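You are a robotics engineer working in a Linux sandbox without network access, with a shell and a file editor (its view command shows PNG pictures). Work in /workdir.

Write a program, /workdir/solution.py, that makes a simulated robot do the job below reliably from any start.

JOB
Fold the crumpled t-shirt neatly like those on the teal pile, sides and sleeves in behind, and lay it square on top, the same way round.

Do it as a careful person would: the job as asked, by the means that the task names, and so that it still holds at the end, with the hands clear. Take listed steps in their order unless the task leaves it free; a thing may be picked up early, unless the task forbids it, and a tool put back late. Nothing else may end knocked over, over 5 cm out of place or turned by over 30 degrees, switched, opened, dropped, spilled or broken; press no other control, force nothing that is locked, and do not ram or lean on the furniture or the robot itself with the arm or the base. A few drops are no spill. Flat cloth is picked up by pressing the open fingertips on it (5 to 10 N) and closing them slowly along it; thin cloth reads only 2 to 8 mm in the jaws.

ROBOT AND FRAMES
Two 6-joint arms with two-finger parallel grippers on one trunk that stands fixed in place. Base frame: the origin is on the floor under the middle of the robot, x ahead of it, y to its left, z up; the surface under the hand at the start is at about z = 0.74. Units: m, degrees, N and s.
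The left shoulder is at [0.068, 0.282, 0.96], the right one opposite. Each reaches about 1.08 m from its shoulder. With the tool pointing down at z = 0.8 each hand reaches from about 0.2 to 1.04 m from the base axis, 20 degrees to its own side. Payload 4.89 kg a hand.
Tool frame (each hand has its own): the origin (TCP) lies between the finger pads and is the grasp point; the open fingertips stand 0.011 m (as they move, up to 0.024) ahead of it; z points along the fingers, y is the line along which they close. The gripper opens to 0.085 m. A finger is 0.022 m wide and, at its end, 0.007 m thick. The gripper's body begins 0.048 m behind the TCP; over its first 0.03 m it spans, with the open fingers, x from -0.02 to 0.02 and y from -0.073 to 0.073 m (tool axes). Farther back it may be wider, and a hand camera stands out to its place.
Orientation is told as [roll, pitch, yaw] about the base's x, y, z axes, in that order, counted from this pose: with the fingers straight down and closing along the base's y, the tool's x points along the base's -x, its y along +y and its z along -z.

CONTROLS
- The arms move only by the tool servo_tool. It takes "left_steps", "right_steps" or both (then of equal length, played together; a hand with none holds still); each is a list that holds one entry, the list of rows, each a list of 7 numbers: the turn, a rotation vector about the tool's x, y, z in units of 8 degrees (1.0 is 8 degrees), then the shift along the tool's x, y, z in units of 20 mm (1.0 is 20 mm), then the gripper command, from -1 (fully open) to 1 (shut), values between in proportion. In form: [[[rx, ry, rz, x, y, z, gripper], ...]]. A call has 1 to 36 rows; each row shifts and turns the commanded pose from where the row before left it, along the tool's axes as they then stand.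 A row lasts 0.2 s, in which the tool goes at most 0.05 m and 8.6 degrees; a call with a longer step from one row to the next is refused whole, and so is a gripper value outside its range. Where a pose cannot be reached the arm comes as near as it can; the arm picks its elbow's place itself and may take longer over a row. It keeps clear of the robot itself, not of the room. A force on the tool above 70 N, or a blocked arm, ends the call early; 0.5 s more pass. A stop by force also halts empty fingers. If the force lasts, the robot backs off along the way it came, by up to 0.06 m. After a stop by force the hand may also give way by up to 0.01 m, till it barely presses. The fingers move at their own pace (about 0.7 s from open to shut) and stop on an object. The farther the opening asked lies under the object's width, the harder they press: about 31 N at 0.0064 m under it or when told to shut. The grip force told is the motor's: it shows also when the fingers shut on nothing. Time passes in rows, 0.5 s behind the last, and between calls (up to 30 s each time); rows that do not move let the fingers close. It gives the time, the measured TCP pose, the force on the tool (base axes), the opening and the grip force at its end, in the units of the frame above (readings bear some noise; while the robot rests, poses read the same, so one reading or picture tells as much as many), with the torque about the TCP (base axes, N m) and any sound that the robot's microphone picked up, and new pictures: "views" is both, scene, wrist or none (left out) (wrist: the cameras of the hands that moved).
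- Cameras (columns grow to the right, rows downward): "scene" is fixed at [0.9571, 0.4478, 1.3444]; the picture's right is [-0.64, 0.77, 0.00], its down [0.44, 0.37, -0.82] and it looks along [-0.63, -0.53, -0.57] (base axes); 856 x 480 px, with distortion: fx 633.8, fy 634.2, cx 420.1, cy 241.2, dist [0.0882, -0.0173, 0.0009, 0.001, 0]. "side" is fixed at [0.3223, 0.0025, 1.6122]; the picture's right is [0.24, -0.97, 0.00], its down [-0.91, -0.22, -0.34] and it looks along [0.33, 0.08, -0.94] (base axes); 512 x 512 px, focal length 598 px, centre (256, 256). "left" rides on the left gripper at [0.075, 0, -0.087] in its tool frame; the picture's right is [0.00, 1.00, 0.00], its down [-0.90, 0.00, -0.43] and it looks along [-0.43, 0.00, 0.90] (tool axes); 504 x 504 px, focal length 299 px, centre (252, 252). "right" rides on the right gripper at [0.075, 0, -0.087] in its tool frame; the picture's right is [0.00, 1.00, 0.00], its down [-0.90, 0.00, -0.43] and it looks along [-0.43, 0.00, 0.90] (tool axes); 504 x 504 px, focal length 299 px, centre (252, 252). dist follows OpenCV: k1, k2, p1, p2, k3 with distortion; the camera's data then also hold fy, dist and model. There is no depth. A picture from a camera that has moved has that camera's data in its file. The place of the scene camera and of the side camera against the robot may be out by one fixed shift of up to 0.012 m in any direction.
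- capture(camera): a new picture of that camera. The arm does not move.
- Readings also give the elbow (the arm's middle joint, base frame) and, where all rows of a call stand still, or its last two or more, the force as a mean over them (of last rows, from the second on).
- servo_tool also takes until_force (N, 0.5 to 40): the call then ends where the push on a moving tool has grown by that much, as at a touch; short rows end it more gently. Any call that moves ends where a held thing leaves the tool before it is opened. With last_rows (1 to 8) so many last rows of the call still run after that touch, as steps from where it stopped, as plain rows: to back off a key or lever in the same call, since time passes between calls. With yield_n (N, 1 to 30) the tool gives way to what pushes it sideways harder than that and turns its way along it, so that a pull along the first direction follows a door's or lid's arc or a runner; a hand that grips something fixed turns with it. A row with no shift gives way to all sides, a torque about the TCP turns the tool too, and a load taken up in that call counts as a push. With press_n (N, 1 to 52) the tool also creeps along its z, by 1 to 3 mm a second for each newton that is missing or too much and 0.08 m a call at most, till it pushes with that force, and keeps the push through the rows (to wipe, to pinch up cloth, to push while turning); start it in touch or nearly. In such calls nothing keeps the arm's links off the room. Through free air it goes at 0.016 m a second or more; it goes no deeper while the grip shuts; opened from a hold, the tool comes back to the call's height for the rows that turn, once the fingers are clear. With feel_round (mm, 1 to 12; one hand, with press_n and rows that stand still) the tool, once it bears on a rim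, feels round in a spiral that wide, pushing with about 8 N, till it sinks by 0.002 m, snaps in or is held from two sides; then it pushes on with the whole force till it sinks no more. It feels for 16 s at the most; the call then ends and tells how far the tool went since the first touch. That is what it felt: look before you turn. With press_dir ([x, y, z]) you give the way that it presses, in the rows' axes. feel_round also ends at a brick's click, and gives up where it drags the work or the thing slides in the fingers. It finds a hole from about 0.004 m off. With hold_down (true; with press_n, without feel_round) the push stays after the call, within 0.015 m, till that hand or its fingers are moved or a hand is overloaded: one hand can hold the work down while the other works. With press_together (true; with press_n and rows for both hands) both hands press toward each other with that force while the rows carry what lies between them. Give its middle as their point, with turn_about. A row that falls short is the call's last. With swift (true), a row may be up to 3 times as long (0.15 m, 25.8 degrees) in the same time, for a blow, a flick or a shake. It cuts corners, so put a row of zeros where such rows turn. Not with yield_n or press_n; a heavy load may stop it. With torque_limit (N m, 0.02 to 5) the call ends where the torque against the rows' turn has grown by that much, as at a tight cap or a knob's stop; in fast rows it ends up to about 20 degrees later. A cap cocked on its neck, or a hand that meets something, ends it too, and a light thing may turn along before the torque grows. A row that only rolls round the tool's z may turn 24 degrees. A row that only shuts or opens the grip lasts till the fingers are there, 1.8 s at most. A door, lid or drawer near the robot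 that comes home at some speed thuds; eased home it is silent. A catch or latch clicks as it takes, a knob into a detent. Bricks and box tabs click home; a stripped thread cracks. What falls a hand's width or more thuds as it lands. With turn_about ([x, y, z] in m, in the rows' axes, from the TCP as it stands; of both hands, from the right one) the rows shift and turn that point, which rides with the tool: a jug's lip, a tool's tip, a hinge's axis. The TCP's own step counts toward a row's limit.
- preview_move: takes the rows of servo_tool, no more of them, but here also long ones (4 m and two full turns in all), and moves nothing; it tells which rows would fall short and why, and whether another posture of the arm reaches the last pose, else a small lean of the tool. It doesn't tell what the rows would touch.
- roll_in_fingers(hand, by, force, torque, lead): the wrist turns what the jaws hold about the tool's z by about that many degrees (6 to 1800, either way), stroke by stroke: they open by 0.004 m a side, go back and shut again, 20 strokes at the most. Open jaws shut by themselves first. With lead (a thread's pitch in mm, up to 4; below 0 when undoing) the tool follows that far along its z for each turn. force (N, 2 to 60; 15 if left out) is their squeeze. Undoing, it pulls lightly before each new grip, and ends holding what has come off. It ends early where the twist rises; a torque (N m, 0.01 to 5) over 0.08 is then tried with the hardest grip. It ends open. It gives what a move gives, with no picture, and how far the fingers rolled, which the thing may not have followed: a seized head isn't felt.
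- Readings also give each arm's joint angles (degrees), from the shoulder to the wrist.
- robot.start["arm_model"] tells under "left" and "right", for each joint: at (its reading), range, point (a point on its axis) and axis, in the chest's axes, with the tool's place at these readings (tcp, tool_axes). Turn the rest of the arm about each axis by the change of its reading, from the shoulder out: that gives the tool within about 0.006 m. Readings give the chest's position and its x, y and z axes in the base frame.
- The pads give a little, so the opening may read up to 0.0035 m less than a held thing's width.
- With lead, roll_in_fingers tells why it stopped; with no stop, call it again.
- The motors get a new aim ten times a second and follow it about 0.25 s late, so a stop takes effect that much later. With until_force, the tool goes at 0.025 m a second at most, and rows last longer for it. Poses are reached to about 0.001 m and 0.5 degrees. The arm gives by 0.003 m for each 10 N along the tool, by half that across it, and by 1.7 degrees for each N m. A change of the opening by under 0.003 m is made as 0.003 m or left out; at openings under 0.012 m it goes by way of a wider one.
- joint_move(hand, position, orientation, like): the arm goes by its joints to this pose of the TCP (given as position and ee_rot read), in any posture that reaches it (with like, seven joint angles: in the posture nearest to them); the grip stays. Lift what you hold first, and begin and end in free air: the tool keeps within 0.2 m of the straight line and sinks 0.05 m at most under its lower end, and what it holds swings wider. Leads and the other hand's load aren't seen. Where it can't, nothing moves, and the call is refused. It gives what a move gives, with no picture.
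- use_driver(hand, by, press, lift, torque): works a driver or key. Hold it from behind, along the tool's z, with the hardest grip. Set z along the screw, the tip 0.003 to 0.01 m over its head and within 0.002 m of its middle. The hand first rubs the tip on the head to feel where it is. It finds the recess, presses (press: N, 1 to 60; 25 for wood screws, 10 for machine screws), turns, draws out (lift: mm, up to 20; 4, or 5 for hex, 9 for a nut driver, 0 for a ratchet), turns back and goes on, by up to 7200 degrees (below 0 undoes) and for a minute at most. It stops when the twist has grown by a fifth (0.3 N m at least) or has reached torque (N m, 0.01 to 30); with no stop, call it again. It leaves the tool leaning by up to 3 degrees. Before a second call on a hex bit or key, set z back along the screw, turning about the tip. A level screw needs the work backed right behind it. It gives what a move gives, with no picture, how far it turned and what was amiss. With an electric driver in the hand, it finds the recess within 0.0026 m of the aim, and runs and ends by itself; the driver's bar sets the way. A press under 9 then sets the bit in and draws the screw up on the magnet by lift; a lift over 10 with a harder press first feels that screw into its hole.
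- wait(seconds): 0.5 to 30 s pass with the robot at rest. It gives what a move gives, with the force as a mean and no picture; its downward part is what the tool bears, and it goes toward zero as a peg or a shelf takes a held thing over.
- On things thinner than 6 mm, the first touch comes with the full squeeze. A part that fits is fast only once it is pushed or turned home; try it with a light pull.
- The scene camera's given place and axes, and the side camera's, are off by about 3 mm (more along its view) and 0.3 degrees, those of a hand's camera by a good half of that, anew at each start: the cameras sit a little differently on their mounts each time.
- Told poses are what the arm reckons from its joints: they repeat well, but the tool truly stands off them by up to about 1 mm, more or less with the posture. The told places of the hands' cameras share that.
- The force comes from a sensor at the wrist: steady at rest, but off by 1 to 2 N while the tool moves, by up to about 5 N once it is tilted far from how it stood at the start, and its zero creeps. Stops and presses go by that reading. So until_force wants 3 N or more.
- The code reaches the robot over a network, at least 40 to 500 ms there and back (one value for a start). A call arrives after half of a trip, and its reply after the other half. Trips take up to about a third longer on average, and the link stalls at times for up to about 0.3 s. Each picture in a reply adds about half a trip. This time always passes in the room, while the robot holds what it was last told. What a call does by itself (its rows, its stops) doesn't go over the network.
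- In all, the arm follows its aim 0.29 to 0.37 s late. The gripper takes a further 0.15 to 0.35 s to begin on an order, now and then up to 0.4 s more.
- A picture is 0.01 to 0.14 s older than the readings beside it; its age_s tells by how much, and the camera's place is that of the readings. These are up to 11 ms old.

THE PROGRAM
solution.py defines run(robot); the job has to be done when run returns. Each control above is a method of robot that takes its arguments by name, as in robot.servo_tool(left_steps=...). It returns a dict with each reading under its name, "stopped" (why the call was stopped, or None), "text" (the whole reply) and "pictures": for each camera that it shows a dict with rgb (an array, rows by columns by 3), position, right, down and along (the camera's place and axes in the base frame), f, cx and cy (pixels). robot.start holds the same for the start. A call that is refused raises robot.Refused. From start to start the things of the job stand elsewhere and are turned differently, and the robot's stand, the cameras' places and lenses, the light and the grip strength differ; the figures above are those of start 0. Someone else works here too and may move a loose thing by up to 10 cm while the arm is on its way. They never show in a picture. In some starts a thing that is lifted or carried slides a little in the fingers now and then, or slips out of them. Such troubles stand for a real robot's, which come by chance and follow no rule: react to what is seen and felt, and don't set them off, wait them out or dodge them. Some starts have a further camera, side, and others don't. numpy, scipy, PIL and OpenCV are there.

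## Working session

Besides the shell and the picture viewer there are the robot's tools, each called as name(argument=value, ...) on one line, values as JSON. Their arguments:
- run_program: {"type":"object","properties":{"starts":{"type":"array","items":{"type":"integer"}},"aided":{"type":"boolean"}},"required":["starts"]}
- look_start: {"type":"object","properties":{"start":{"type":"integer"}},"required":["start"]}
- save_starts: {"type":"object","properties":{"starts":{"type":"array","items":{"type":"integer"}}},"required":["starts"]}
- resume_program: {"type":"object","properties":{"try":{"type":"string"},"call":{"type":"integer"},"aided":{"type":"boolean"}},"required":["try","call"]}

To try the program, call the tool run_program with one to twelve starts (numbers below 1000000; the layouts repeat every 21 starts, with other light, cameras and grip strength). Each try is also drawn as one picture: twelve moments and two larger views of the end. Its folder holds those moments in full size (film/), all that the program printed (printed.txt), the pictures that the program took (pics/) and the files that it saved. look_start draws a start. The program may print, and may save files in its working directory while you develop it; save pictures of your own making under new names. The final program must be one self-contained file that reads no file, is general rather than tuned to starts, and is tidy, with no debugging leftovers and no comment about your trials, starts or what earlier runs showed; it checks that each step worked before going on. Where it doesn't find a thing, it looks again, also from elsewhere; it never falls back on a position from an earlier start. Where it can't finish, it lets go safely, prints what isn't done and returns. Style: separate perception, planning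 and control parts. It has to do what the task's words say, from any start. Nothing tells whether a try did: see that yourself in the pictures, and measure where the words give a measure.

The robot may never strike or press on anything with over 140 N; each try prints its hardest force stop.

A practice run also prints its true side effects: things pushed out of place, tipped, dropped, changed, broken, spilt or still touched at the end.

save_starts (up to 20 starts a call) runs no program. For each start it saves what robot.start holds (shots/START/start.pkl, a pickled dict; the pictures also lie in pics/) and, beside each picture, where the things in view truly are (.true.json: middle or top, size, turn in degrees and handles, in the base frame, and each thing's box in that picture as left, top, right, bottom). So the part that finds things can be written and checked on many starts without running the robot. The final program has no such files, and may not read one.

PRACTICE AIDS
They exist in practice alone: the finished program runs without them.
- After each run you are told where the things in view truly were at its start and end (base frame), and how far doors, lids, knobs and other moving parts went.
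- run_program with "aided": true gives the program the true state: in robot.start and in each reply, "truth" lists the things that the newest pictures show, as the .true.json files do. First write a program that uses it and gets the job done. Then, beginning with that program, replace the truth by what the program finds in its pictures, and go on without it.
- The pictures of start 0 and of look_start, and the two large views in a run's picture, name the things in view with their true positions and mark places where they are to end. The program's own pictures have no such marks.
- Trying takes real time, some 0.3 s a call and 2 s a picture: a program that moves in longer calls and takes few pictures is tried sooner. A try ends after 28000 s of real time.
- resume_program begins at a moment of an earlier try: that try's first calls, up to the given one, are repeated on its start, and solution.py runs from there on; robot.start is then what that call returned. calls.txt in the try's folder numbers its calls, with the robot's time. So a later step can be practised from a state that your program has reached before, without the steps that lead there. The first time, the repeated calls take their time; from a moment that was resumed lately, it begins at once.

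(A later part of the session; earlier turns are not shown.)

```bash
cd /workdir; cat src/c_plan.py src/d_ctl.py
```

```text
# ------------------------------------------------------------------------------------------------
# Planning
# ------------------------------------------------------------------------------------------------

ARM_BASE = (0.06, 0.42, 0.96)   # of the left arm; the right one is its mirror image
UPPER_ARM, FOREARM = 0.425, 0.392
UPPER_ARM_ASIDE = 0.138
WRIST_ASIDE = 0.127
WRIST_LINK = 0.1
WRIST_BEHIND_TIP = 0.267
CAMERA = (0.075, 0.0, -0.112)   # from the fingertips, in the tool's axes
CAMERA_TILT = 25.5
CAMERA_CORNER = (0.1, 0.0, -0.09)
SPARE = 0.012                   # kept in hand at every limit of an arm

HANDY = (0.64, 0.08)            # where both hands work most easily
AIR_LEANS = np.array([(outward, inward) for inward in (0, 12, 24, 36) for outward in range(-42, 73, 6)])
LEAN_COSTS = ((AIR_LEANS / (60, 40)) ** 2).sum(1)
PINCH_LEANS = np.array([0, 8, -8, 16, -16, 24, -24, 30, -30, 38, -38, 45, -45])


class Posture:
    """An arm with its elbow up and its tool at some poses."""

    def __init__(self, hand, poses):
        axes = tool_axes(poses)
        self.base = np.multiply(ARM_BASE, (1, SIDE[hand], 1))
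        self.tip = poses[..., :3]
        self.camera = self.tip + axes @ CAMERA_CORNER
        self.palm = self.tip - 0.1 * axes[..., 2]
        self.linkage = [self.tip + axes @ (0, side * 0.042, -0.075) for side in (-1, 1)]
        self.wrist = self.tip - WRIST_BEHIND_TIP * axes[..., 2]
        self.radius = distance(self.wrist[..., :2], self.base[:2])
        swing = np.degrees(np.arcsin(np.minimum(1, WRIST_ASIDE / self.radius)))
        self.plane = heading_of(self.wrist - self.base) + SIDE[hand] * swing
        self.outward, self.inward = (np.insert(unit(self.plane - SIDE[hand] * turn), 2, 0, -1)
                                     for turn in (0, 90))
        link = -SIDE[hand] * np.cross(axes[..., 2], self.inward)
        self.knuckle = self.wrist - WRIST_LINK * link / np.linalg.norm(link, axis=-1, keepdims=True)
        self.forearm_end = self.knuckle - WRIST_ASIDE * self.inward
        self.stretch = distance(self.forearm_end, self.base)

    def balls(self):
        """The centres and radii of balls that together hold the arm."""
        cosine = (UPPER_ARM ** 2 + self.stretch ** 2 - FOREARM ** 2) / (2 * UPPER_ARM * self.stretch)
        rise = np.arcsin((self.forearm_end[..., 2] - self.base[2]) / self.stretch)
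        slope = (rise + np.arccos(np.clip(cosine, -1, 1)))[..., None]
        elbow = self.base + UPPER_ARM * (np.cos(slope) * self.outward + np.sin(slope) * (0, 0, 1))
        aside = UPPER_ARM_ASIDE * self.inward
        links = [(self.base + aside, elbow + aside, dict.fromkeys((0.3, 0.48, 0.66, 0.84), 0.055)),
                 (elbow + aside, elbow, dict.fromkeys((-0.3, 0.3, 0.9), 0.069)),
                 (elbow, self.forearm_end, dict.fromkeys((0.25, 0.45, 0.65, 0.85), 0.05)),
                 (self.forearm_end, self.knuckle, {-0.1: 0.06, 0.4: 0.06, 0.85: 0.06}),
                 (self.knuckle, self.wrist, {-0.28: 0.042, 0.5: 0.042}),
                 (self.wrist, self.tip, dict.fromkeys((-0.1, 0.15, 0.35, 0.55, 0.93), 0.044)),
                 (*self.linkage, {0.0: 0.038, 1.0: 0.038}),
                 (self.tip, self.camera, {1.0: 0.03})]
        balls = [(start + share * (end - start), radius)
                 for start, end, radii in links for share, radius in radii.items()]
        return np.stack([centre for centre, _ in balls], -2), np.array([radius for _, radius in balls])

    def clearance(self, other):
        (mine, radii), (theirs, _) = self.balls(), other.balls()
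        squares = ((mine ** 2).sum(-1)[..., :, None] + (theirs ** 2).sum(-1)[..., None, :]
                   - 2 * mine @ np.swapaxes(theirs, -1, -2))
        return (np.sqrt(np.maximum(squares, 0)) - radii - radii[:, None]).min((-1, -2))


class Room:
    """The table's bounds and the pile: where cloth may lie and where the hands can go."""

    def __init__(self, near=0.1, far=np.inf, left=np.inf, pile=None):
        self.near, self.far, self.left, self.pile = near, far, left, pile

    def slack(self, hand, poses, other=None):
        """How far poses lie within reach and clear of the robot, the room and the other hand's poses."""
        arm = Posture(hand, poses)
        margins = [UPPER_ARM + FOREARM - arm.stretch,
                   arm.radius - 0.265,
                   arm.wrist[..., 0] - 0.14,
                   (165 - abs(poses[..., 3] - arm.plane)) / 500,
                   arm.camera[..., 2] - TABLE_Z - 0.012,
                   self.far - 0.07 - np.maximum(arm.tip[..., 0], arm.wrist[..., 0]),
                   self.far - 0.03 - arm.camera[..., 0],
                   self.left - np.maximum(arm.tip[..., 1] + 0.1, arm.wrist[..., 1] + 0.19)]
        if self.pile is not None:
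            for part, below, around in ((arm.camera, 0.005, 0.025), (arm.palm, 0.045, 0.045)):
                above, beside = part[..., 2] - PILE_Z, self.from_pile(part[..., :2])
                margins.append(np.maximum(above - below, beside - around))
        if other is not None:
            margins.append(arm.clearance(Posture(OTHER[hand], other)) - 0.005)
        return np.min(margins, axis=0)

    def from_pile(self, points):
        """How far points lie outside the pile's outline."""
        return np.max(abs(self.pile.to_local(points)) - PILE_HALF, -1)

    def over_pile(self, poses):
        """Poses raised where the fingers would touch the pile."""
        if self.pile is None:
            return poses
        floor = PILE_Z + 0.012 - 3 * np.maximum(0, self.from_pile(poses[..., :2]) - 0.025)
        return shifted(poses, up=np.maximum(0, floor - poses[..., 2]))

    @staticmethod
    def within_roll(hand, poses):
        """Poses turned back where the wrist could not roll as far."""
        plane = Posture(hand, poses).plane
        yaw = np.clip(poses[..., 3], plane - 150, plane + 150)
        return pose(poses[..., :2], poses[..., 2], yaw, poses[..., 4:])

    def penalty(self, hand, options, other):
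        other = None if other is None else other[..., None, :]
        return 1000 * np.maximum(0, SPARE - self.slack(hand, options, other))

    def easiest(self, hand, options, costs, other=None):
        """Of the poses along the last but one axis, the cheapest that is in reach, and its cost."""
        costs = costs + self.penalty(hand, options, other)
        best = costs.argmin(-1)[..., None, None]
        return np.take_along_axis(options, best, -2)[..., 0, :], costs.min(-1)

    @staticmethod
    def leaning(hand, poses):
        """Each pose with each of AIR_LEANS: the fingers point from the arm's base and to the other arm."""
        outward = heading_of(poses[..., :2] - np.multiply(ARM_BASE[:2], (1, SIDE[hand])))
        ways = np.stack([unit(outward), unit(outward - SIDE[hand] * 90)], -2)
        return poses[..., None, :] + pose((0, 0), 0, 0, AIR_LEANS @ ways)

    def in_air(self, hand, poses, other=None):
        """Poses leant as little as brings them within reach, and their costs."""
        return self.easiest(hand, self.leaning(hand, poses), LEAN_COSTS, other)

    def along(self, hand, path, other=None):
        """A path leant as little and as evenly as keeps it within reach. Its first pose stays."""
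        options = self.leaning(hand, path)
        costs = LEAN_COSTS + self.penalty(hand, options, other)
        costs[-1] *= 20
        change = (distance(AIR_LEANS[:, None], AIR_LEANS) / 40) ** 2
        totals = [np.where(LEAN_COSTS == 0, 0, np.inf)]
        for cost in costs[1:]:
            totals.append(cost + (totals[-1] + change).min(1))
        chosen = [totals[-1].argmin()]
        for total in totals[-2::-1]:
            chosen.append((total + change[chosen[-1]]).argmin())
        return options[np.arange(len(path)), chosen[::-1]]

    @staticmethod
    def pinches(point, yaw, top=TABLE_Z):
        """The poses with both fingertips on a point, closing about across the yaw, and their costs.

        The tool leans only about its closing line. If the camera would come too low, it is turned round.
        """
        leans = np.tile(np.concatenate([PINCH_LEANS, [38, 45, 38, 45]]), 3)
        turns = np.tile(np.concatenate([0 * PINCH_LEANS, [180, 180, -180, -180]]), 3)
        skews = np.repeat([0, 25, -25], len(leans) // 3)
        yaws = np.asarray(yaw, float)[..., None] + skews
        heights = top + 0.003 + 0.011 * abs(np.sin(np.radians(leans)))
        options = pose(np.asarray(point)[..., None, :], heights, yaws + turns, leans[:, None] * unit(yaws))
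        return options, (leans / 30) ** 2 + abs(turns) / 180 + abs(skews) / 12

    def pinching(self, hand, point, yaw, other=None, top=TABLE_Z):
        """The easiest pose for a pinch, and its cost."""
        return self.easiest(hand, *self.pinches(point, yaw, top), other)

    def corner_yaw(self, hand, point, inward, other):
        """The yaw for closing across a corner, turned aside only if the hand would not get there."""
        skews = np.array([0, 30, -30, 55, -55])
        yaws = wrapped(inward - 25, 180) + 25 + skews
        costs = self.pinching(hand, np.tile(point, (len(yaws), 1)), yaws, other)[1]
        return yaws[np.argmin(costs + 2 * np.sqrt(abs(skews)))]

    def pinching_pair(self, targets):
        """The easiest poses for pinching at a frame with each hand."""
        lefts, left_costs = self.pinches(targets["left"].origin, targets["left"].heading)
        rights, right_costs = self.pinches(targets["right"].origin, targets["right"].heading)
        rights, costs = self.easiest("right", np.tile(rights, (len(lefts), 1, 1)), right_costs, lefts)
        best = np.argmin(costs + left_costs + self.penalty("left", lefts, None))
        return {"left": lefts[best], "right": rights[best]}

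    def viewpoint(self, hand, target, height, other=None):
        """A pose from which the hand's camera has a target in the clear part of its picture."""
        xs = np.arange(min(target[0], self.far - 0.2) + 0.07, 0.3, -0.02)
        y = SIDE[hand] * np.clip(SIDE[hand] * target[1], -0.05, 0.5)
        y = min(y, self.left - 0.22)
        above = height - CAMERA[2] - TABLE_Z
        ahead = np.degrees(np.arctan2(target[0] - xs + CAMERA[0], above)) - CAMERA_TILT + 15
        aside = 0.7 * np.degrees(np.arctan2(target[1] - y, above))
        options = pose(np.stack(np.broadcast_arrays(xs, y), -1), height, 0,
                       np.stack(np.broadcast_arrays(ahead, aside), -1))
        return self.easiest(hand, options, 0.01 * np.arange(len(xs)), other)[0]

    def crowding(self, points, drawn_back):
        """How far cloth at these points would stick out over the table's edges or on to the pile."""
        xs, ys = points[..., 0], points[..., 1]
        overlaps = [0.015 - self.from_pile(points), 0.003 - self.from_pile(points - drawn_back),
                    self.near - xs, xs - self.far + 0.03, ys - self.left + 0.03]
        return np.maximum(0, np.max(overlaps, axis=0).max(-1))

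    def place(self, headings, footprint, moments, preferred=0.0, draw=0.0):
        """The frame in which cloth fits on the table and the hands reach what they have to, and its cost.

        footprint: (ahead, left) points of the cloth. moments: a weight and, for each hand that takes
        part, (ahead, left, z, yaw); z is None for a pinch. draw: how far the cloth is later drawn back.
        """
        xs = max(self.near, 0.36) + np.arange(0.01, 0.3, 0.01)
        ys = max(self.pile.origin[1], -0.3) + np.arange(0.1, 0.56, 0.01)
        x, y, heading = (values.ravel() for values in np.meshgrid(xs, ys, headings))
        origins, axes = np.stack([x, y], -1), np.stack([unit(heading), unit(heading + 90)], 1)
        cloth = origins[:, None] + footprint @ axes
        costs = 1000 * self.crowding(cloth, draw * axes[:, :1]) + ((heading - preferred) / 25) ** 2
        costs += 8 * distance(cloth.mean(1), HANDY) ** 2
        for count, (weight, places) in zip(np.geomspace(1200, 30, len(moments)), moments):
            keep = np.argsort(costs)[:int(count)]
            origins, axes, heading, costs = (values[keep] for values in (origins, axes, heading, costs))
            other = None
            for hand, (ahead, left, z, yaw) in places.items():
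                points = origins + (ahead, left) @ axes
                other, cost = (self.pinching(hand, points, heading + yaw, other) if z is None
                               else self.in_air(hand, pose(points, z, heading + yaw), other))
                costs += weight * cost
        best = costs.argmin()
        return Frame(origins[best], float(heading[best])), costs[best]

    def run_ahead(self, frame, half_span, z, longest):
        """How far ahead in a frame both hands get, at this height and spacing."""
        aheads = np.arange(longest, 0.1, -0.01)
        costs = sum(self.in_air(hand, pose(frame.at(aheads[:, None], SIDE[hand] * half_span), z,
                                           frame.heading))[1] for hand in HANDS)
        return aheads[np.argmin(np.maximum(costs, 3.5))]


HEM_INSET = 0.013           # a hem corner is held this far inside the hem
CORNER_HALF = BODY_HALF - 0.02
HEM_HOLD = 0.022            # where a side fold is held, above the hem
SIDE_HOLD = {"right": 0.087, "left": 0.098}     # where a side is held so that it folds at SIDE_FOLD
SHOULDER_HOLD = HEM_TO_PRINT + SHOULDER
LAYING_START = (0.275, 0.2)     # where the shoulder and the hem of a shirt hung by its right side come down
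STACK_HALF = 0.06           # half the spacing of the hands on the cross fold
STROKE = 0.03               # how far the opened fingers stroke over the cross fold
LONGEST_DRAW = 0.2
HANG_Z = TABLE_Z + LENGTH - 0.01    # the collar of a shirt held by the hem just touches the table


def shirt_footprint(right, left, sleeve_right, sleeve_left, sleeves_from=0.27):
    return np.vstack([box((0, LENGTH - 0.03), (-right, left), 0.06),
                      box((sleeves_from, 0.39), (-sleeve_right, sleeve_left), 0.06)])


def abreast(ahead, half_span, z=None):
    return {hand: (ahead, SIDE[hand] * half_span, z, 0) for hand in HANDS}


def in_line(lefts, z=None):
    shoulder, hem = np.broadcast_to(lefts, 2)
    return {"left": (SHOULDER_HOLD, shoulder, z, 0), "right": (HEM_HOLD, hem, z, 0)}


def plan_trail(room):
    """Where the shirt is drawn out by one corner; its far end lies at the frame's origin."""
    held = (0.52, 0, 0.77, 0)
    moments = [(1, {"left": held, "right": (0.06, -0.08, None, 30)}),
               (0.5, {"left": held, "right": (0.0, 0.03, 0.85, 0)}),
               (1, {"left": (-0.03, 0, 1.33, 0)})]
    return room.place(np.arange(10, 81, 10), box((-0.02, 0.5), (-0.13, 0.11), 0.06), moments, preferred=40)[0]


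def plan_spread(room):
    """The frame of the hem for spreading the shirt out."""
    footprint = shirt_footprint(BODY_HALF + 0.01, BODY_HALF + 0.01, SLEEVE_HALF - 0.01, SLEEVE_HALF, 0.2)
    moments = [(1, abreast(0.0, CORNER_HALF)), (1, abreast(0.06, CORNER_HALF)), (1, in_line(-SIDE_FOLD)),
               (1, abreast(0.22, 0.24, 0.77)), (0.5, abreast(0.3, 0.14, HANG_Z)),
               (0.02, abreast(LENGTH + 0.02, 0.14, HANG_Z))]
    return room.place(np.arange(-20, 21, 5), footprint - (0.01, 0), moments)[0]


def plan_folding(room, preferred):
    """The frame of the hem for the shirt with its right side tucked in."""
    footprint = shirt_footprint(SIDE_FOLD + 0.015, BODY_HALF - 0.03, SIDE_FOLD + 0.015, BODY_HALF + 0.03)
    plans = []
    for draw in (0.0, 0.09, 0.18):
        middle = HEM_TO_PRINT - CROSS_FOLD - draw
        holds = {hand: (middle, 0.015 + SIDE[hand] * STACK_HALF, None, -SIDE[hand] * 90) for hand in HANDS}
        moments = [(2, holds), (1, in_line(SIDE_FOLD + 0.01)), (1, in_line(-SIDE_FOLD - 0.01, 0.76)),
                   (1, in_line(LAYING_START, 1.1)), (0.5, in_line(-0.07, 0.91))]
        hem, cost = room.place(np.arange(15, 51, 5), footprint - (0.005, 0), moments, preferred, draw)
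        plans.append((cost + 4 * draw, draw, hem))
    return min(plans)[-1]


def cross_fold_holds(fold):
    return {hand: Frame(fold.at(0, side * STACK_HALF), fold.heading - side * 90)
            for hand, side in SIDE.items()}


def plan_drawing(room, fold):
    """How far the shirt has to be drawn back till the right hand reaches its cross fold nearly upright."""
    ways = np.arange(0, LONGEST_DRAW, 0.01)
    holds = fold.at(-ways[:, None], -STACK_HALF)
    costs = room.pinching("right", holds, np.full(len(ways), fold.heading + 90))[1]
    return ways[np.argmin(np.maximum(costs, 0.1))]


def plan_laying(room, grips, fold):
    """Paths that lay a shirt held at its cross fold on the pile, the best first.

    The hands lean back towards the end, as far as there is room, to bring the fold down flat.
    """
    stations = [(0.13, 0.24, 0), (0.126, 0.205, 0.2), (-0.06, 0.04, 0.9), (-0.09, 0.02, 1)]
    plans = []
    for lean in (40, 30, 20, 10, 0):
        paths = {hand: [carried(grip, fold, room.pile.moved(ahead), PILE_Z + z, share * lean)
                        for ahead, z, share in stations] for hand, grip in grips.items()}
        ends = {hand: shifted(path[-1], -STROKE * room.pile.ahead) for hand, path in paths.items()}
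        right, right_cost = room.in_air("right", ends["right"], ends["left"])
        _, left_cost = room.in_air("left", ends["left"], right)
        plans.append((min(right_cost, 30) + left_cost - lean / 200, paths))
    return [paths for _, paths in sorted(plans, key=lambda plan: plan[0])]

# ------------------------------------------------------------------------------------------------
# Control
# ------------------------------------------------------------------------------------------------

JAWS_OPEN = 0.085
PINCH_GAP = 0.04
PINCH_PRESS = 6             # N
STRETCH_FORCE = 3           # N
MAX_ROWS = 36
ROW_TURN = 7.5              # degrees in a row
FAST, STEADY, SLOW = 0.048, 0.036, 0.022    # metres in a row
PARKED = {hand: pose((0.48, SIDE[hand] * 0.36), 1.1) for hand in HANDS}


class Arms:
    """Moves the two hands together along paths of poses, and pinches and releases cloth."""

    def __init__(self, robot, room):
        self.robot, self.room = robot, room
        self.reply = robot.start
        self.yaw = {hand: self.reply[f"{hand}_ee_rot"][2] for hand in HANDS}
        self.gap = {hand: 0.0 if self.reply[f"{hand}_finger_gap"] < 0.012 else JAWS_OPEN for hand in HANDS}

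    def at(self, hand):
        return pose_from_reading(self.reply[f"{hand}_position"], self.reply[f"{hand}_ee_rot"], self.yaw[hand])

    def spacing(self):
        return distance(*(self.at(hand)[:3] for hand in HANDS))

    def steps(self, poses, gaps):
        """The servo's arguments for these poses and jaw gaps, one of each for every row and hand."""
        steps = {}
        for hand, path in poses.items():
            path = np.vstack([self.at(hand), path])
            axes = tool_axes(path)
            back = axes[:-1].transpose(0, 2, 1)
            turns = Rotation.from_matrix(back @ axes[1:]).as_rotvec(degrees=True)
            shifts = np.einsum("nij,nj->ni", back, np.diff(path[:, :3] - FINGERTIP * axes[..., 2], axis=0))
            grips = 1 - 2 * np.broadcast_to(gaps[hand], len(turns)) / JAWS_OPEN
            steps[f"{hand}_steps"] = [np.column_stack([turns / 8, shifts / 0.02, grips]).tolist()]
        return steps

    def servo(self, poses, gaps, **options):
        try:
            self.reply = self.robot.servo_tool(**self.steps(poses, gaps), **options)
        except self.robot.Refused as refusal:
            raise StepFailed(f"a move was refused: {refusal}") from refusal
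        for hand, path in poses.items():
            self.yaw[hand], self.gap[hand] = path[-1][3], np.ravel(gaps[hand])[-1]

    def rows(self, paths, speed, exact):
        """Poses for each row through the waypoints, which the hands pass at the same moments."""
        waypoints = np.stack([np.vstack([self.at(hand), path]) for hand, path in paths.items()], 1)
        counts = (distance(waypoints[1:, :, :3], waypoints[:-1, :, :3]).max(1) / 0.04).astype(int) + 1
        legs = [np.linspace(start, goal, count + 1)[1:]
                for start, goal, count in zip(waypoints, waypoints[1:], counts)]
        knots = dict(zip(paths, np.swapaxes(np.concatenate([waypoints[:1], *legs]), 0, 1)))
        if not exact:
            wanted = {hand: np.vstack([path[0], self.room.within_roll(hand, self.room.over_pile(path[1:]))])
                      for hand, path in knots.items()}
            for hand in sorted(wanted, reverse=True) * len(wanted):
                other = knots.get(OTHER[hand], self.at(OTHER[hand]))
                knots[hand] = self.room.along(hand, wanted[hand], other)

        knots = np.stack(list(knots.values()), 1)
        turn = distance(knots[1:, :, 3:], knots[:-1, :, 3:])
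        travel = distance(knots[1:, :, :3], knots[:-1, :, :3]) + FINGERTIP * np.radians(turn)
        effort = np.cumsum([0, *np.maximum(travel / speed, turn / ROW_TURN).max(1) + 1e-6])
        stops = effort[np.cumsum([0, *counts])]
        moments = np.concatenate([np.linspace(start, goal, int(goal - start) + 2)[1:]
                                  for start, goal in zip(stops, stops[1:])])
        rows = np.apply_along_axis(lambda values: np.interp(moments, effort, values), 0, knots)
        return dict(zip(paths, np.swapaxes(rows, 0, 1)))

    def reaches(self, paths):
        """Whether the robot's own preview finds a short move within reach."""
        rows = {hand: path[-MAX_ROWS:] for hand, path in self.rows(paths, FAST, exact=False).items()}
        try:
            return "fall short" not in self.robot.preview_move(**self.steps(rows, self.gap))["text"]
        except self.robot.Refused:
            return False

    def move(self, paths, speed=FAST, gap=None, look=False, exact=False):
        """Go through waypoints. A repeated waypoint is a pause of one row.

        Unless the move is exact, the tools lean and turn as their reach demands and rise over the pile.
        """
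        rows = self.rows(paths, speed, exact)
        gaps = {hand: self.gap[hand] if gap is None else gap for hand in rows}
        if look:
            rows = {hand: np.vstack([path, path[-1]]) for hand, path in rows.items()}
        total = len(next(iter(rows.values())))
        for first in range(0, total, MAX_ROWS):
            part = {hand: path[first:first + MAX_ROWS] for hand, path in rows.items()}
            self.servo(part, gaps, **({"views": "wrist"} if look and first + MAX_ROWS >= total else {}))
            self.check_holds()
            if self.reply["stopped"]:
                raise StepFailed(self.reply["stopped"])
            for hand, path in part.items():
                if distance(self.at(hand)[:3], path[-1, :3]) > 0.02:
                    raise StepFailed(f"the {hand} hand fell short")

    def holds(self, hand, thickness=0.001):
        return self.gap[hand] == 0 and self.reply[f"{hand}_finger_gap"] > thickness

    def check_holds(self):
        empty = [hand for hand in HANDS if self.gap[hand] == 0 and not self.holds(hand)]
        self.gap.update(dict.fromkeys(empty, PINCH_GAP))
        if empty:
            raise StepFailed(f"the {empty[0]} hand holds no cloth")

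    def press(self, gaps, hands, force):
        """Press the fingertips down on the cloth while the jaws go through these gaps."""
        here = {hand: self.at(hand) for hand in hands}
        down = -np.mean([tool_axes(here[hand])[2] for hand in hands], axis=0)
        self.servo({hand: [here[hand]] * len(gaps) for hand in hands}, dict.fromkeys(hands, gaps),
                   press_n=force, press_dir=(down / np.linalg.norm(down)).tolist())

    def pinch(self, grips, gap):
        """From above the poses, set the open fingertips on the cloth and close them along it."""
        descents = {hand: [shifted(grip, up=0.012), grip] for hand, grip in grips.items()}
        self.move(descents, gap=gap, exact=True)
        self.press(gap * np.array([1, 1, 0.75, 0.5, 0.25, 0]), list(grips), PINCH_PRESS)
        self.check_holds()

    def unpinch(self, hands, gap):
        """Open the jaws along the table, which smooths the pinched ridge out again, and rise."""
        self.press(gap * np.array([0, 0, 0.3, 0.6, 0.8, 1]), hands, PINCH_PRESS / 2)
        self.move({hand: shifted(self.at(hand), up=0.08) for hand in hands})

    def release(self, hands, gap=0.035, sweep=(0.0, 0.0), lift=0.006):
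        """Open the jaws, stroke the ridge over by a sweep that lifts a little, and rise."""
        paths = {}
        for hand in hands:
            here = self.at(hand)
            paths[hand] = [here] * 4 + [shifted(here, sweep, lift), shifted(here, sweep, 0.07)]
        self.move(paths, gap=gap)

    def stretch(self, limit):
        """Draw one hand away from the other till the cloth between them is taut; gives their spacing."""
        travel = np.arange(0.005, max(limit - self.spacing(), 0.006), 0.005)[:MAX_ROWS]
        leftward = travel[:, None] * unit(heading_of(self.at("left") - self.at("right")))
        paths = {hand: shifted(self.at(hand), SIDE[hand] * leftward) for hand in HANDS}
        hand = max(("right", "left"),
                   key=lambda hand: min(0.02, self.room.slack(hand, paths[hand], self.at(OTHER[hand])).min()))
        self.servo({hand: paths[hand]}, {hand: 0.0}, until_force=STRETCH_FORCE)
        self.check_holds()
        return self.spacing()

    def let_go(self):
        """Lower what is still held, open both hands, lift them clear and park them."""
        here = {hand: self.at(hand) for hand in HANDS}
        low = {hand: pose(at[:2], min(at[2], PILE_Z + 0.03), at[3]) if self.holds(hand) else at
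               for hand, at in here.items()}
        with suppress(StepFailed):
            self.move(low)
        here = {hand: self.at(hand) for hand in HANDS}
        with suppress(StepFailed):
            self.move({hand: [at] * 5 + [shifted(at, up=max(0.0, 0.9 - at[2]))] for hand, at in here.items()},
                      gap=PINCH_GAP)
        for hand in ("left", "right", "left"):
            with suppress(StepFailed):
                self.move({hand: PARKED[hand]}, gap=PINCH_GAP)
```

```bash
cd /workdir; cat src/e_job.py src/z_dev.py tools/r1.py; sed -n 318,345p src_v7/e_job.py; cat tools/ends.py
```

```text
# ------------------------------------------------------------------------------------------------
# The job
# ------------------------------------------------------------------------------------------------

LOOK_Z = 1.28
SURVEY = [((0.66, 0.36), (0.66, -0.26)), ((0.85, 0.3), (0.85, -0.1)), ((0.45, 0.2), (0.45, -0.35))]
HEAP_AREA = 0.02            # the least that the shirt covers when all of it is on the table
CORNER_TO_CORNER = 0.47     # the least length of the shirt when it is drawn out by a corner
DIAGONAL = 0.54             # hands farther apart hold a sleeve and the opposite hem corner
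MAX_STEPS = 40
MAX_HANGS = 8
LAST_FRESH_START = 1200     # s; later on, the shirt is not shaken out anew
MAX_ALARMS = 3              # if the shirt seems to move more often, the close-ups are not trusted
DEEP_PINCH_GAP = 0.08
WITH_TUCKED_SIDE = 0.005    # the least that the jaws read with both the body and a tucked side in them
FOLDING_HEADINGS = (30, 45, 20)     # tried in turn


class Folding:
    def __init__(self, robot):
        self.room = Room()
        self.arms = Arms(robot, self.room)
        self.focus = None       # where the shirt is expected
        self.turn = {}          # for each hand, its yaw less the heading of what it holds
        self.corner = 90        # the heading of the corner by which the shirt is next shaken out
        self.headings = cycle(FOLDING_HEADINGS)
        self.steps = []         # those done since the shirt was last shaken out
        self.gains = {}         # each hand camera's white balance
        self.alarms = 0         # how often the shirt seemed to have moved

    # Looking

    def picture(self, hand):
        """A hand camera's newest picture, without its colour cast."""
        picture = self.arms.reply["pictures"][hand]
        return {**picture, "rgb": picture["rgb"] * self.gains.setdefault(hand, white_balance(picture))}

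    def survey(self):
        """Find the pile, the shirt and the table's bounds."""
        for targets in SURVEY:
            self.arms.move({hand: self.room.viewpoint(hand, target, LOOK_Z)
                            for hand, target in zip(HANDS, targets)}, gap=JAWS_OPEN, look=True)
            pictures = [self.picture(hand) for hand in ("right", "left")]
            self.room.pile = self.room.pile or find_pile(pictures[0]) or find_pile(pictures[1])
            if self.room.pile is None:
                continue
            shirt = max((Shirt(picture, self.room.pile) for picture in pictures), key=lambda seen: seen.area)
            if shirt.found:
                self.focus = shirt.middle
                self.room.near, self.room.far, self.room.left = find_table(pictures[1], shirt.middle)
                return
        raise StepFailed("the shirt or the pile was not found")

    def look(self):
        """Look at the whole shirt with the left hand, and at the pile with the right."""
        if self.focus is None:
            self.survey()
        for height in (LOOK_Z, LOOK_Z + 0.06):
            left = self.room.viewpoint("left", self.focus, height)
            x, y = self.room.pile.origin
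            right = self.room.viewpoint("right", (x, min(y, left[1] - 0.28)), 1.15, left)
            self.arms.move({"left": left, "right": right}, gap=JAWS_OPEN, look=True)
            self.room.pile = find_pile(self.picture("right"), self.room.pile) or self.room.pile
            shirt = Shirt(self.picture("left"), self.room.pile, self.room.near)
            if shirt.found:
                self.focus = (shirt.points.min(0) + shirt.points.max(0)) / 2
                if shirt.whole:
                    break
        return shirt

    def glance(self):
        """Look at the shirt with the right hand while the left holds it."""
        view = self.room.viewpoint("right", self.focus, LOOK_Z, self.arms.at("left"))
        self.arms.move({"right": view}, gap=JAWS_OPEN, look=True)
        shirt = Shirt(self.picture("right"), self.room.pile)
        if not shirt.found:
            raise StepFailed("the shirt is not in sight")
        return shirt

    # Handling

    def busy_left(self):
        """The left hand's pose while it holds the shirt, else None."""
        return self.arms.at("left") if self.arms.holds("left") else None

    def grasp(self, shirt, targets, gap=PINCH_GAP):
        """Pinch the shirt at a point for each hand, closing across the target frame's heading."""
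        grips = self.room.pinching_pair(targets) if len(targets) == 2 else {
            hand: self.room.pinching(hand, target.origin, target.heading, self.busy_left())[0]
            for hand, target in targets.items()}
        above = {hand: shifted(grips[hand], up=0.1) if hand in grips else PARKED[hand]
                 for hand in HANDS if not self.arms.holds(hand)}
        self.arms.move(above, gap=gap, look=True)
        moved = any(shirt.has_moved(self.picture(hand), grip[:2]) for hand, grip in grips.items())
        if moved and self.alarms < MAX_ALARMS:
            self.alarms += 1
            raise StepFailed("the shirt has moved")
        self.arms.pinch(grips, gap)
        self.turn.update({hand: grips[hand][3] - targets[hand].heading for hand in grips})
        return grips

    def grasp_corner(self, shirt, hand, scores):
        """Pinch the corner with the highest score; the heading of what is held is out of the cloth."""
        tip = shirt.tip(scores - (self.room.from_pile(shirt.points) < 0.02))
        point = tip.at(0.019)
        yaw = self.room.corner_yaw(hand, point, tip.heading, self.busy_left())
        self.grasp(shirt, {hand: Frame(point, yaw)})
        self.turn[hand] = wrapped(self.turn[hand] + yaw - tip.heading - 180)

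    def holding(self, hand, point, z, heading, lean=(0.0, 0.0)):
        """The pose that has what a hand holds at a point and at this heading."""
        return pose(point, z, heading + self.turn[hand], lean)

    def follow(self, waypoints, speed=FAST, **options):
        self.arms.move({hand: [waypoint[hand] for waypoint in waypoints] for hand in HANDS}, speed, **options)

    def trail(self):
        """Hang the shirt from the left hand and draw it out on the table."""
        lane = plan_trail(self.room)
        stations = [(-0.03, 1.34)] * 5 + [(-0.01, 1.275), (0.48, 0.83), (0.52, 0.77)]
        yaw = wrapped(lane.heading + self.turn["left"])
        here = self.arms.at("left")
        path = [shifted(here, up=max(0.0, 1.0 - here[2]))]
        path += [pose(lane.at(ahead), z, yaw) for ahead, z in stations]
        self.follow([{"left": station, "right": PARKED["right"]} for station in path])
        self.focus = lane.at(0.14)
        return lane

    def hang_between_corners(self):
        """Stretch the shirt between the two held corners and lay it down, moving away from the robot."""
        hem = plan_spread(self.room)

        def pair(ahead, z, span):
            middle = min(0.0, 0.25 - span / 2)
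            return {hand: pose(hem.at(ahead, middle + SIDE[hand] * span / 2), z,
                               wrapped(hem.heading + SIDE[hand] * 90 + self.turn[hand])) for hand in HANDS}

        loose = min(self.arms.spacing() - 0.01, 0.43)
        raised = {hand: shifted(self.arms.at(hand), up=0.15) for hand in HANDS}
        self.follow([raised] + [pair(0.0, 1.22, loose)] * 3)
        span = self.arms.stretch(0.6) - 0.012
        run = self.room.run_ahead(hem, 0.24, 0.77, 0.34)
        stations = [(-0.03, 1.14)] * 4 + [(-0.02, 1.09), (run - 0.04, 1.125 - run), (run, 0.77)]
        self.follow([pair(ahead, z, span) for ahead, z in stations], STEADY)
        self.focus = hem.at(0.16)
        return hem, span

    def shake_out(self, shirt):
        """Go from corner to corner till the shirt hangs by its sleeves and lies with its hem to the robot.

        The left hand takes what should be a sleeve. Drawn out by it, the shirt has its other sleeve at
        the right of its far end. If that fails, the right hand takes ever farther corners, till the hands
        hold a diagonal. Laid down by that, the shirt has the free sleeve nearest to the robot, on the side
        of the hand that holds the hem corner.
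        """
        offsets = shirt.points - shirt.middle
        self.grasp_corner(shirt, "left", offsets @ unit(self.corner) + np.linalg.norm(offsets, axis=1))
        self.corner = 90
        lane = self.trail()
        shirt = self.glance()
        if distance(shirt.points, self.arms.at("left")[:2]).max() < CORNER_TO_CORNER:
            self.corner = lane.heading + 180
            self.arms.release(["left"])
            return
        scores, widest = shirt.points @ unit(lane.heading - 130), 0.0
        for _ in range(MAX_HANGS):
            self.grasp_corner(shirt, "right", scores)
            hem, span = self.hang_between_corners()
            self.arms.release(["right"])
            shirt = self.glance()
            if shirt.hem(hem.heading):
                self.arms.release(["left"])
                return
            offsets = hem.to_local(shirt.points) - hem.to_local(self.arms.at("left")[:2])
            nearest = offsets[:, 0].argmin()
            if widest + 0.005 < span <= DIAGONAL:
                scores, widest = np.linalg.norm(offsets, axis=1), span
            elif offsets[nearest, 1] < -span / 2:
                scores, widest = -offsets[:, 0], 0.0
            else:
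                self.corner = heading_of(shirt.points[nearest] - shirt.middle)
                self.arms.release(["left"])
                return
        self.lay_aside()

    def spread(self, shirt):
        """Hang the shirt from its hem corners and lay it out flat, moving towards the robot.

        Where the hands can't go as far as the collar should lie, the spare length is laid in a pleat.
        """
        hem = shirt.hem(0)
        corners = dict(zip(("right", "left"), shirt.near_corners(hem.heading)))
        self.grasp(shirt, {hand: Frame(corner, hem.heading).moved(HEM_INSET, -SIDE[hand] * 0.02)
                           for hand, corner in corners.items()})
        goal = plan_spread(self.room)

        def pair(ahead, z, span):
            return {hand: self.holding(hand, goal.at(ahead, SIDE[hand] * span / 2), z, goal.heading)
                    for hand in HANDS}

        loose = self.arms.spacing() - PINCH_GAP
        self.follow([pair(0.05, 0.86, loose), pair(0.24, HANG_Z + 0.05, loose)])
        span = self.arms.stretch(loose + 0.08) - 0.01
        run = self.room.run_ahead(goal, span / 2, HANG_Z + 0.02, LENGTH + 0.02)
        stations = [(run, HANG_Z + 0.04)] * 5 + [(run - 0.005, HANG_Z)]
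        pleat = (LENGTH + 0.02 - run) / 2
        if pleat > 0.01:
            turning = HANG_Z - (run - 0.065)
            stations += [(0.06, turning), (0.06 + pleat, turning - pleat)]
        stations += [(0.05, TABLE_Z + 0.035), (HEM_INSET, TABLE_Z + 0.016)]
        down = {hand: self.room.pinching(hand, goal.at(HEM_INSET, SIDE[hand] * span / 2), goal.heading)[0]
                for hand in HANDS}
        self.follow([pair(ahead, z, span) for ahead, z in stations] + [down], STEADY)
        self.arms.unpinch(HANDS, 1.1 * PINCH_GAP)
        self.focus = goal.at(run / 2)
        self.corner = goal.heading - 55

    def grasp_side(self, shirt, side, at_hem):
        """Pinch a side's fold line at the shoulder and at the hem; gives that line's frame at the hem."""
        outline = shirt.outline
        top = outline.mark.moved(SHOULDER, SIDE[side] * SIDE_HOLD[side])
        foot = outline.mark.moved(outline.hem_at(at_hem) + HEM_HOLD, at_hem)
        self.grasp(shirt, {"left": top, "right": foot})
        return Frame(foot.origin, heading_of(top.origin - foot.origin)).moved(-HEM_HOLD)

    def side_line(self, frame, span, lefts, z):
        """The right hand near the hem and the left one at the shoulder, each so far left in a frame."""
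        shoulder, hem = np.broadcast_to(lefts, 2)
        ahead = HEM_HOLD + np.sqrt(span ** 2 - (shoulder - hem) ** 2)
        return {"left": self.holding("left", frame.at(ahead, shoulder), TABLE_Z + z, frame.heading),
                "right": self.holding("right", frame.at(HEM_HOLD, hem), TABLE_Z + z, frame.heading)}

    def tuck_right(self, shirt):
        """Hang the shirt from its right fold line and lay it down over the trailing side and sleeve."""
        hem_middle = (shirt.outline.hem_width("left") - shirt.outline.hem_width("right")) / 2
        line = self.grasp_side(shirt, "right", hem_middle - SIDE_FOLD_AT_HEM)
        goal = plan_folding(self.room, next(self.headings))
        raised = {hand: shifted(self.arms.at(hand), 0.02 * line.left, 0.05) for hand in HANDS}
        span = max(self.arms.spacing(), SHOULDER_HOLD - HEM_HOLD) + 0.007
        midway = Frame((line.origin + goal.origin) / 2, (line.heading + goal.heading) / 2)
        stations = [(0.1, 0.38)] + [(LAYING_START, 0.37)] * 4
        stations += [(LAYING_START, 0.335), (0.195, 0.255), (-0.045, 0.03), (0.016 - SIDE_FOLD, 0.014)]
        self.follow([raised, self.side_line(midway, span - 0.015, 0.02, 0.2)]
                    + [self.side_line(goal, span, *station) for station in stations], STEADY)
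        self.arms.release(HANDS, 0.02, -0.025 * goal.left)
        self.focus = goal.at(LENGTH / 2, 0.06)

    def tuck_left(self, shirt):
        """Lift the left fold line over the body and lower it outwards over the trailing side and sleeve."""
        line = self.grasp_side(shirt, "left", 2 * SIDE_FOLD_AT_HEM - shirt.outline.hem_width("right"))
        span = self.arms.spacing() + 0.003
        stations = [(-0.02, 0.04)] + [(-0.165, 0.168)] * 3 + [(-0.15, 0.135), (-0.03, 0.03), (0.0, 0.014)]
        self.follow([self.side_line(line, span, *station) for station in stations], STEADY)
        self.arms.release(HANDS, 0.02, 0.025 * line.left)
        self.focus = line.at(LENGTH / 2, -SIDE_FOLD)

    def draw_nearer(self, shirt):
        """Draw the shirt lengthwise by its hem, till both hands reach its middle with ease."""
        fold = shirt.outline.cross_fold()
        hem = fold.moved(CROSS_FOLD - shirt.outline.length + HEM_HOLD)
        grip = self.grasp(shirt, {"right": hem})["right"]
        way = -(plan_drawing(self.room, fold) + 0.015) * fold.ahead
        self.arms.move({"right": [shifted(grip, 0.1 * way, 0.006), shifted(grip, way, 0.004)]}, SLOW)
        self.arms.release(["right"])
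        self.focus = self.focus + way / 2

    def grasp_cross_fold(self, shirt, fold):
        """Pinch so deep that the tucked sides come along, which keeps them from falling open.

        A hand that has missed its tucked side pinches once more, nearer to the edge.
        """
        grips = self.grasp(shirt, cross_fold_holds(fold), DEEP_PINCH_GAP)
        for hand in HANDS:
            if not self.arms.holds(hand, WITH_TUCKED_SIDE):
                self.arms.unpinch([hand], DEEP_PINCH_GAP)
                grips[hand] = shifted(grips[hand], SIDE[hand] * 0.018 * fold.left)
                self.arms.pinch({hand: grips[hand]}, DEEP_PINCH_GAP)
        return grips

    def stack(self, shirt):
        """Lift the shirt across its middle and lay it on the pile, so that the hem half goes under."""
        fold = shirt.outline.cross_fold()
        grips = self.grasp_cross_fold(shirt, fold)
        taut = {hand: shifted(grip, SIDE[hand] * 0.003 * fold.left) for hand, grip in grips.items()}

        def over(frame, ahead, z):
            return {hand: carried(taut[hand], fold, frame.moved(ahead), PILE_Z + z) for hand in HANDS}

        peel = [over(fold, *station) for station in ((0.005, -0.01), (0.15, 0.15), (0.15, 0.25))]
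        self.follow(peel + [over(self.room.pile, 0.13, 0.255)] * 3, STEADY, look=True)
        for hand in HANDS:
            seen = find_pile(self.picture(hand), self.room.pile, jaws_open=False)
            if seen and distance(seen.origin, self.room.pile.origin) > 0.015:
                self.room.pile = seen
        layings = plan_laying(self.room, taut, fold)
        self.arms.move(next(filter(self.arms.reaches, layings), layings[0]), SLOW)
        with suppress(StepFailed):
            self.arms.release(HANDS, 0.022, -STROKE * self.room.pile.ahead, 0.013)
        self.inspect()

    def inspect(self):
        """Look at the pile from above and judge the shirt on it."""
        view = self.room.viewpoint("right", self.room.pile.origin, 1.15, PARKED["left"])
        self.arms.move({"left": PARKED["left"], "right": view}, gap=JAWS_OPEN, look=True)
        fault = stack_fault(self.picture("right"), self.room.pile)
        if fault:
            raise StepFailed(f"the shirt is on the pile, but {fault}")

    def take_off(self, _shirt):
        """Take a badly laid shirt off the pile and draw it out on the table."""
        pile = self.room.pile
        aside = shifted(PARKED["right"], (0, min(0.0, pile.origin[1] + 0.15)))
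        grip = self.room.pinching("left", pile.at(0.06, 0.06), pile.heading, aside, STACK_Z - 0.004)[0]
        self.arms.move({"left": shifted(grip, up=0.1), "right": aside}, gap=PINCH_GAP)
        self.arms.pinch({"left": grip}, 1.5 * PINCH_GAP)
        self.turn["left"] = 0
        self.lay_aside()

    def lay_aside(self):
        """Draw the shirt out by the left hand and let it go, so that a corner lies at its far end."""
        self.corner = self.trail().heading + 180
        self.arms.release(["left"])

    def put_down(self):
        """Bring what is still in the air back to the free part of the table, and let go.

        The hands part by more than the shirt's length, which pulls it off a finger on which it has caught.
        """
        lifted = [hand for hand in HANDS if self.arms.holds(hand) and self.arms.at(hand)[2] > PILE_Z]
        with suppress(StepFailed):
            if "left" in lifted:
                self.arms.release(["right"])
                self.lay_aside()
            elif lifted:
                lane = plan_trail(self.room)
                self.focus = lane.at(0.1)
                self.follow([{"left": pose(lane.at(0.38), 1.35, self.arms.yaw["left"]),
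                              "right": pose(lane.at(0.06), z, self.arms.yaw["right"])}
                             for z in (1.25, 1.25, 0.79)], SLOW)
        self.arms.let_go()

    # Deciding

    def next_step(self, shirt):
        """The step that the shirt's state calls for."""
        if self.stack in self.steps and shirt.area < HEAP_AREA:
            return self.take_off
        if not shirt.found:
            self.focus = None
            raise StepFailed("the shirt is not in sight")
        outline = shirt.outline
        steps = []
        if outline and outline.spread_out and -30 < outline.mark.heading < 100:
            self.corner = outline.mark.heading + 55
            if outline.full_length and outline.is_strip():
                too_far = plan_drawing(self.room, outline.cross_fold()) > 0.015
                steps.append(self.draw_nearer if too_far else self.stack)
            elif outline.full_length and outline.is_tucked("right") and outline.is_open("left"):
                steps.append(self.tuck_left)
            elif outline.is_open("right"):
                steps.append(self.tuck_right)
        face_down = not outline and self.spread in self.steps
        if shirt.hem(0) and not face_down:
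            steps.append(self.spread)
        return next((step for step in steps if self.steps.count(step) < 3), self.shake_out)

    def work(self):
        """Do step after step till the shirt lies folded on the pile; gives whether it does."""
        for _ in range(MAX_STEPS):
            try:
                shirt = self.look()
                step = self.next_step(shirt)
                if step in (self.take_off, self.shake_out) and self.arms.reply["t"] > LAST_FRESH_START:
                    break
                self.steps = [] if step == self.shake_out else self.steps + [step]
                step(shirt)
                if step == self.stack:
                    return True
            except StepFailed as failure:
                print(f"A step did not work: {failure}.")
                self.put_down()
        return False


def run(robot):
    if Folding(robot).work():
        print("The t-shirt lies folded on the pile.")
    else:
        print("Not done: the t-shirt does not lie folded on the pile.")
import time
class Spy:
    def __init__(s,robot):
        s.r=robot; s.start=robot.start; s.Refused=robot.Refused; s.n=0; s.t0=time.time(); s.truth=robot.start.get('truth')
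    def __getattr__(s,name):
        def call(**k):
            r=getattr(s.r,name)(**k); s.n+=1
            import sys; f=sys._getframe(1); names=[]
            while f and f.f_code.co_name!='run': names.append(f.f_code.co_name); f=f.f_back
            tag='/'.join(n for n in names[::-1] if n not in('servo','move','follow'))
            if 'left_position' in r:
                print(f"[{s.n}] {tag} t={r['t']} real={time.time()-s.t0:.0f}",' | '.join(f"{h[0]} {np.round(r[h+'_position'],3).tolist()} {np.round(r[h+'_ee_rot']).astype(int).tolist()} F{np.linalg.norm(r[h+'_force']):.0f} g{r[h+'_finger_gap']*1000:.1f}" for h in HANDS),(r['stopped'] or '')[:90],*['REACH '+l[l.find('row'):][:200] for l in r['text'].split('\n') if 'out of reach' in l],flush=True)
            return r
        return call
def fs(f): return None if f is None else (f.origin.round(3).tolist(),round(float(f.heading),1))
def tell(job,s):
    print('SHIRT area',round(s.area,3),'whole',s.whole,'mark',fs(s.mark),'hem',fs(s.hem(0)),'corners',np.round(s.near_corners(0),3).tolist(),'pile',fs(job.room.pile),flush=True)
    o=s.outline
    if o and len(o.aheads)>3: print('  OUTLINE collar %.3f length %.3f spread %s'%(o.collar,o.length,o.spread_out),*['| %s print %.3f hem %.3f min %.3f out %.3f tucked %s'%(h,o.edge(h)(0),o.edge(h)(-o.length),o.widths[h].min(),np.max(SIDE[h]*o.local[:,1]-o.edge(h)(o.local[:,0])),o.is_tucked(h)) for h in HANDS],flush=True)
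    return s
_look=Folding.look; _next=Folding.next_step; _pf=plan_folding; _fp=find_pile; _sf=stack_fault; _run=run; _pd=plan_drawing
def look(self):
    s=_look(self); r=self.room
    if not self.steps: print('ROOM %.3f %.3f %.3f'%(r.near,r.far,r.left))
    return tell(self,s) if s.found else s
def next_step(self,s):
    step=_next(self,s); print('STEP',step.__name__,'draw %.2f'%_pd(self.room,s.outline.cross_fold()) if step==self.draw_nearer else ''); return step
Folding.look=look; Folding.next_step=next_step
LAST=[None]
def plan_folding(room,preferred):
    f=LAST[0]=_pf(room,preferred); print('PLAN',fs(f)); return f
def find_pile(p,near=None,jaws_open=True):
    f=_fp(p,near,jaws_open)
    if not jaws_open: print('HOVER',fs(f))
    return f
def stack_fault(picture,pile):
    v=TopView(picture,STACK_Z); reg=distance(GRID,pile.origin)<0.3; m=find_print(v,reg); L=pile.to_local(GRID[v.cloth&reg]); fault=_sf(picture,pile)
    W=[L[abs(L[:,0]-a)<0.004,1] for a in (-0.1,-0.05,0,0.05,0.085)]
    print('INSPECT',fault is None,'pile',fs(pile),'print',None if m is None else ((pile.to_local(m.origin)-PILE_PRINT).round(3).tolist(),round(m.heading-pile.heading,1)),'extent',L.min(0).round(3),L.max(0).round(3),fault)
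    print('WIDTHS',[(round(float(w.max()),3),round(float(w.min()),3),round(float(np.ptp(w)),3)) for w in W if len(w)])
    return None if KEEP else fault
KEEP=False; LAST_FRESH_START=560
def run(robot):
    _run(Spy(robot)); print('.'*1500)

    def lay_aside(self):
        """Draw the shirt out by the left hand and let it go, so that a corner lies at its far end."""
        self.corner = self.trail().heading + 180
        self.arms.release(["left"])

    def put_down(self):
        """Bring what is still in the air back to the free part of the table, and let go."""
        lifted = [hand for hand in HANDS if self.arms.holds(hand) and self.arms.at(hand)[2] > PILE_Z]
        with suppress(StepFailed):
            if "left" in lifted:
                self.arms.release(["right"])
                self.lay_aside()
            elif lifted:
                lane = plan_trail(self.room)
                self.focus = lane.at(0.1)
                path = [pose(lane.at(0.06), z, self.arms.yaw["right"]) for z in (1.25, 1.25, 0.8)]
                self.follow([{"left": pose(lane.at(0.5), 1.05), "right": station} for station in path])
        self.arms.let_go()

    # Deciding

    def next_step(self, shirt):
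        """The step that the shirt's state calls for."""
        if self.stack in self.steps and shirt.area < HEAP_AREA:
            return self.take_off
        if not shirt.found:
            self.focus = None
import sys,glob,re; sys.path.insert(0,'tools')
from geo import *
ims=[]
def pic(d,T):
    F=sorted(glob.glob(f'runs/{d}/pics/*_right.png'))
    t=re.findall(r'inspect t=(\S+).*?\| r \[(.*?)\]',T)
    if 'Not done' not in T or not t: return F[-1]
    P=np.array(eval(t[-1][1]))
    return next(f for f in F if 1.2<json.load(open(f[:-4]+'.json'))['position'][2]<1.3 and int(f[-13:-10])>60)
for d in sys.argv[1:]:
    T=open(f'runs/{d}/printed.txt').read(); m=re.findall(r'INSPECT \w+ pile \(\[(.*?)\], (.*?)\)',T)
    if not m: continue
    p=np.array(eval(m[-1][0])); h=float(m[-1][1]); f=pic(d,T)
    c=json.load(open(f[:-4]+'.json')); c['rgb']=cv2.imread(f); H=0.23; res=0.0008
    o=ortho(c,0.8,(p[0]-H,p[0]+H),(p[1]-H,p[1]+H),res); n=o.shape[0]
    o=cv2.warpAffine(o,cv2.getRotationMatrix2D((n/2,n/2),-h,1),(n,n)); k=int(0.165/res); o=o[n//2-k:n//2+k,n//2-k:n//2+k].copy()
    g=np.clip(o*(100/np.median(o[k-60:k+60,k-60:k+60,1])),0,255).astype(np.uint8)
    for a,b,col in((.122,.1075,(0,0,255)),):
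        cv2.rectangle(g,(int(k-b/res),int(k-a/res)),(int(k+b/res),int(k+a/res)),col,1)
    cv2.putText(g,d,(3,14),0,0.5,(255,0,0),1); ims.append(g)
cols=3 if len(ims)>4 else len(ims) if len(ims)<4 else 2
while len(ims)%cols: ims.append(ims[0]*0)
cv2.imwrite('view/a.jpg',np.vstack([np.hstack(ims[i:i+cols]) for i in range(0,len(ims),cols)]))
```

```bash
cd /workdir; cp src_v7/e_job.py /tmp/e7.py; diff src/e_job.py /tmp/e7.py; cp src_v7/e_job.py src/e_job.py; ./build.sh; wc -l solution.py; python3 tools/ends.py 033_start43 033_start47 033_start49 033_start50 033_start51 033_start55 033_start57 033_start61 033_start62; ls runs | tail -20; nproc
```

```text
325,328c325
<         """Bring what is still in the air back to the free part of the table, and let go.
< 
<         The hands part by more than the shirt's length, which pulls it off a finger on which it has caught.
<         """
---
>         """Bring what is still in the air back to the free part of the table, and let go."""
337,339c334,335
<                 self.follow([{"left": pose(lane.at(0.38), 1.35, self.arms.yaw["left"]),
<                               "right": pose(lane.at(0.06), z, self.arms.yaw["right"])}
<                              for z in (1.25, 1.25, 0.79)], SLOW)
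---
>                 path = [pose(lane.at(0.06), z, self.arms.yaw["right"]) for z in (1.25, 1.25, 0.8)]
>                 self.follow([{"left": pose(lane.at(0.5), 1.05), "right": station} for station in path])
1309 solution.py
031_start33
031_start37
031_start38
031_start39
031_start40
032_start22
033_start43
033_start46
033_start47
033_start49
033_start50
033_start51
033_start53
033_start55
033_start56
033_start57
033_start61
033_start62
036_start56
037_start56
2
```

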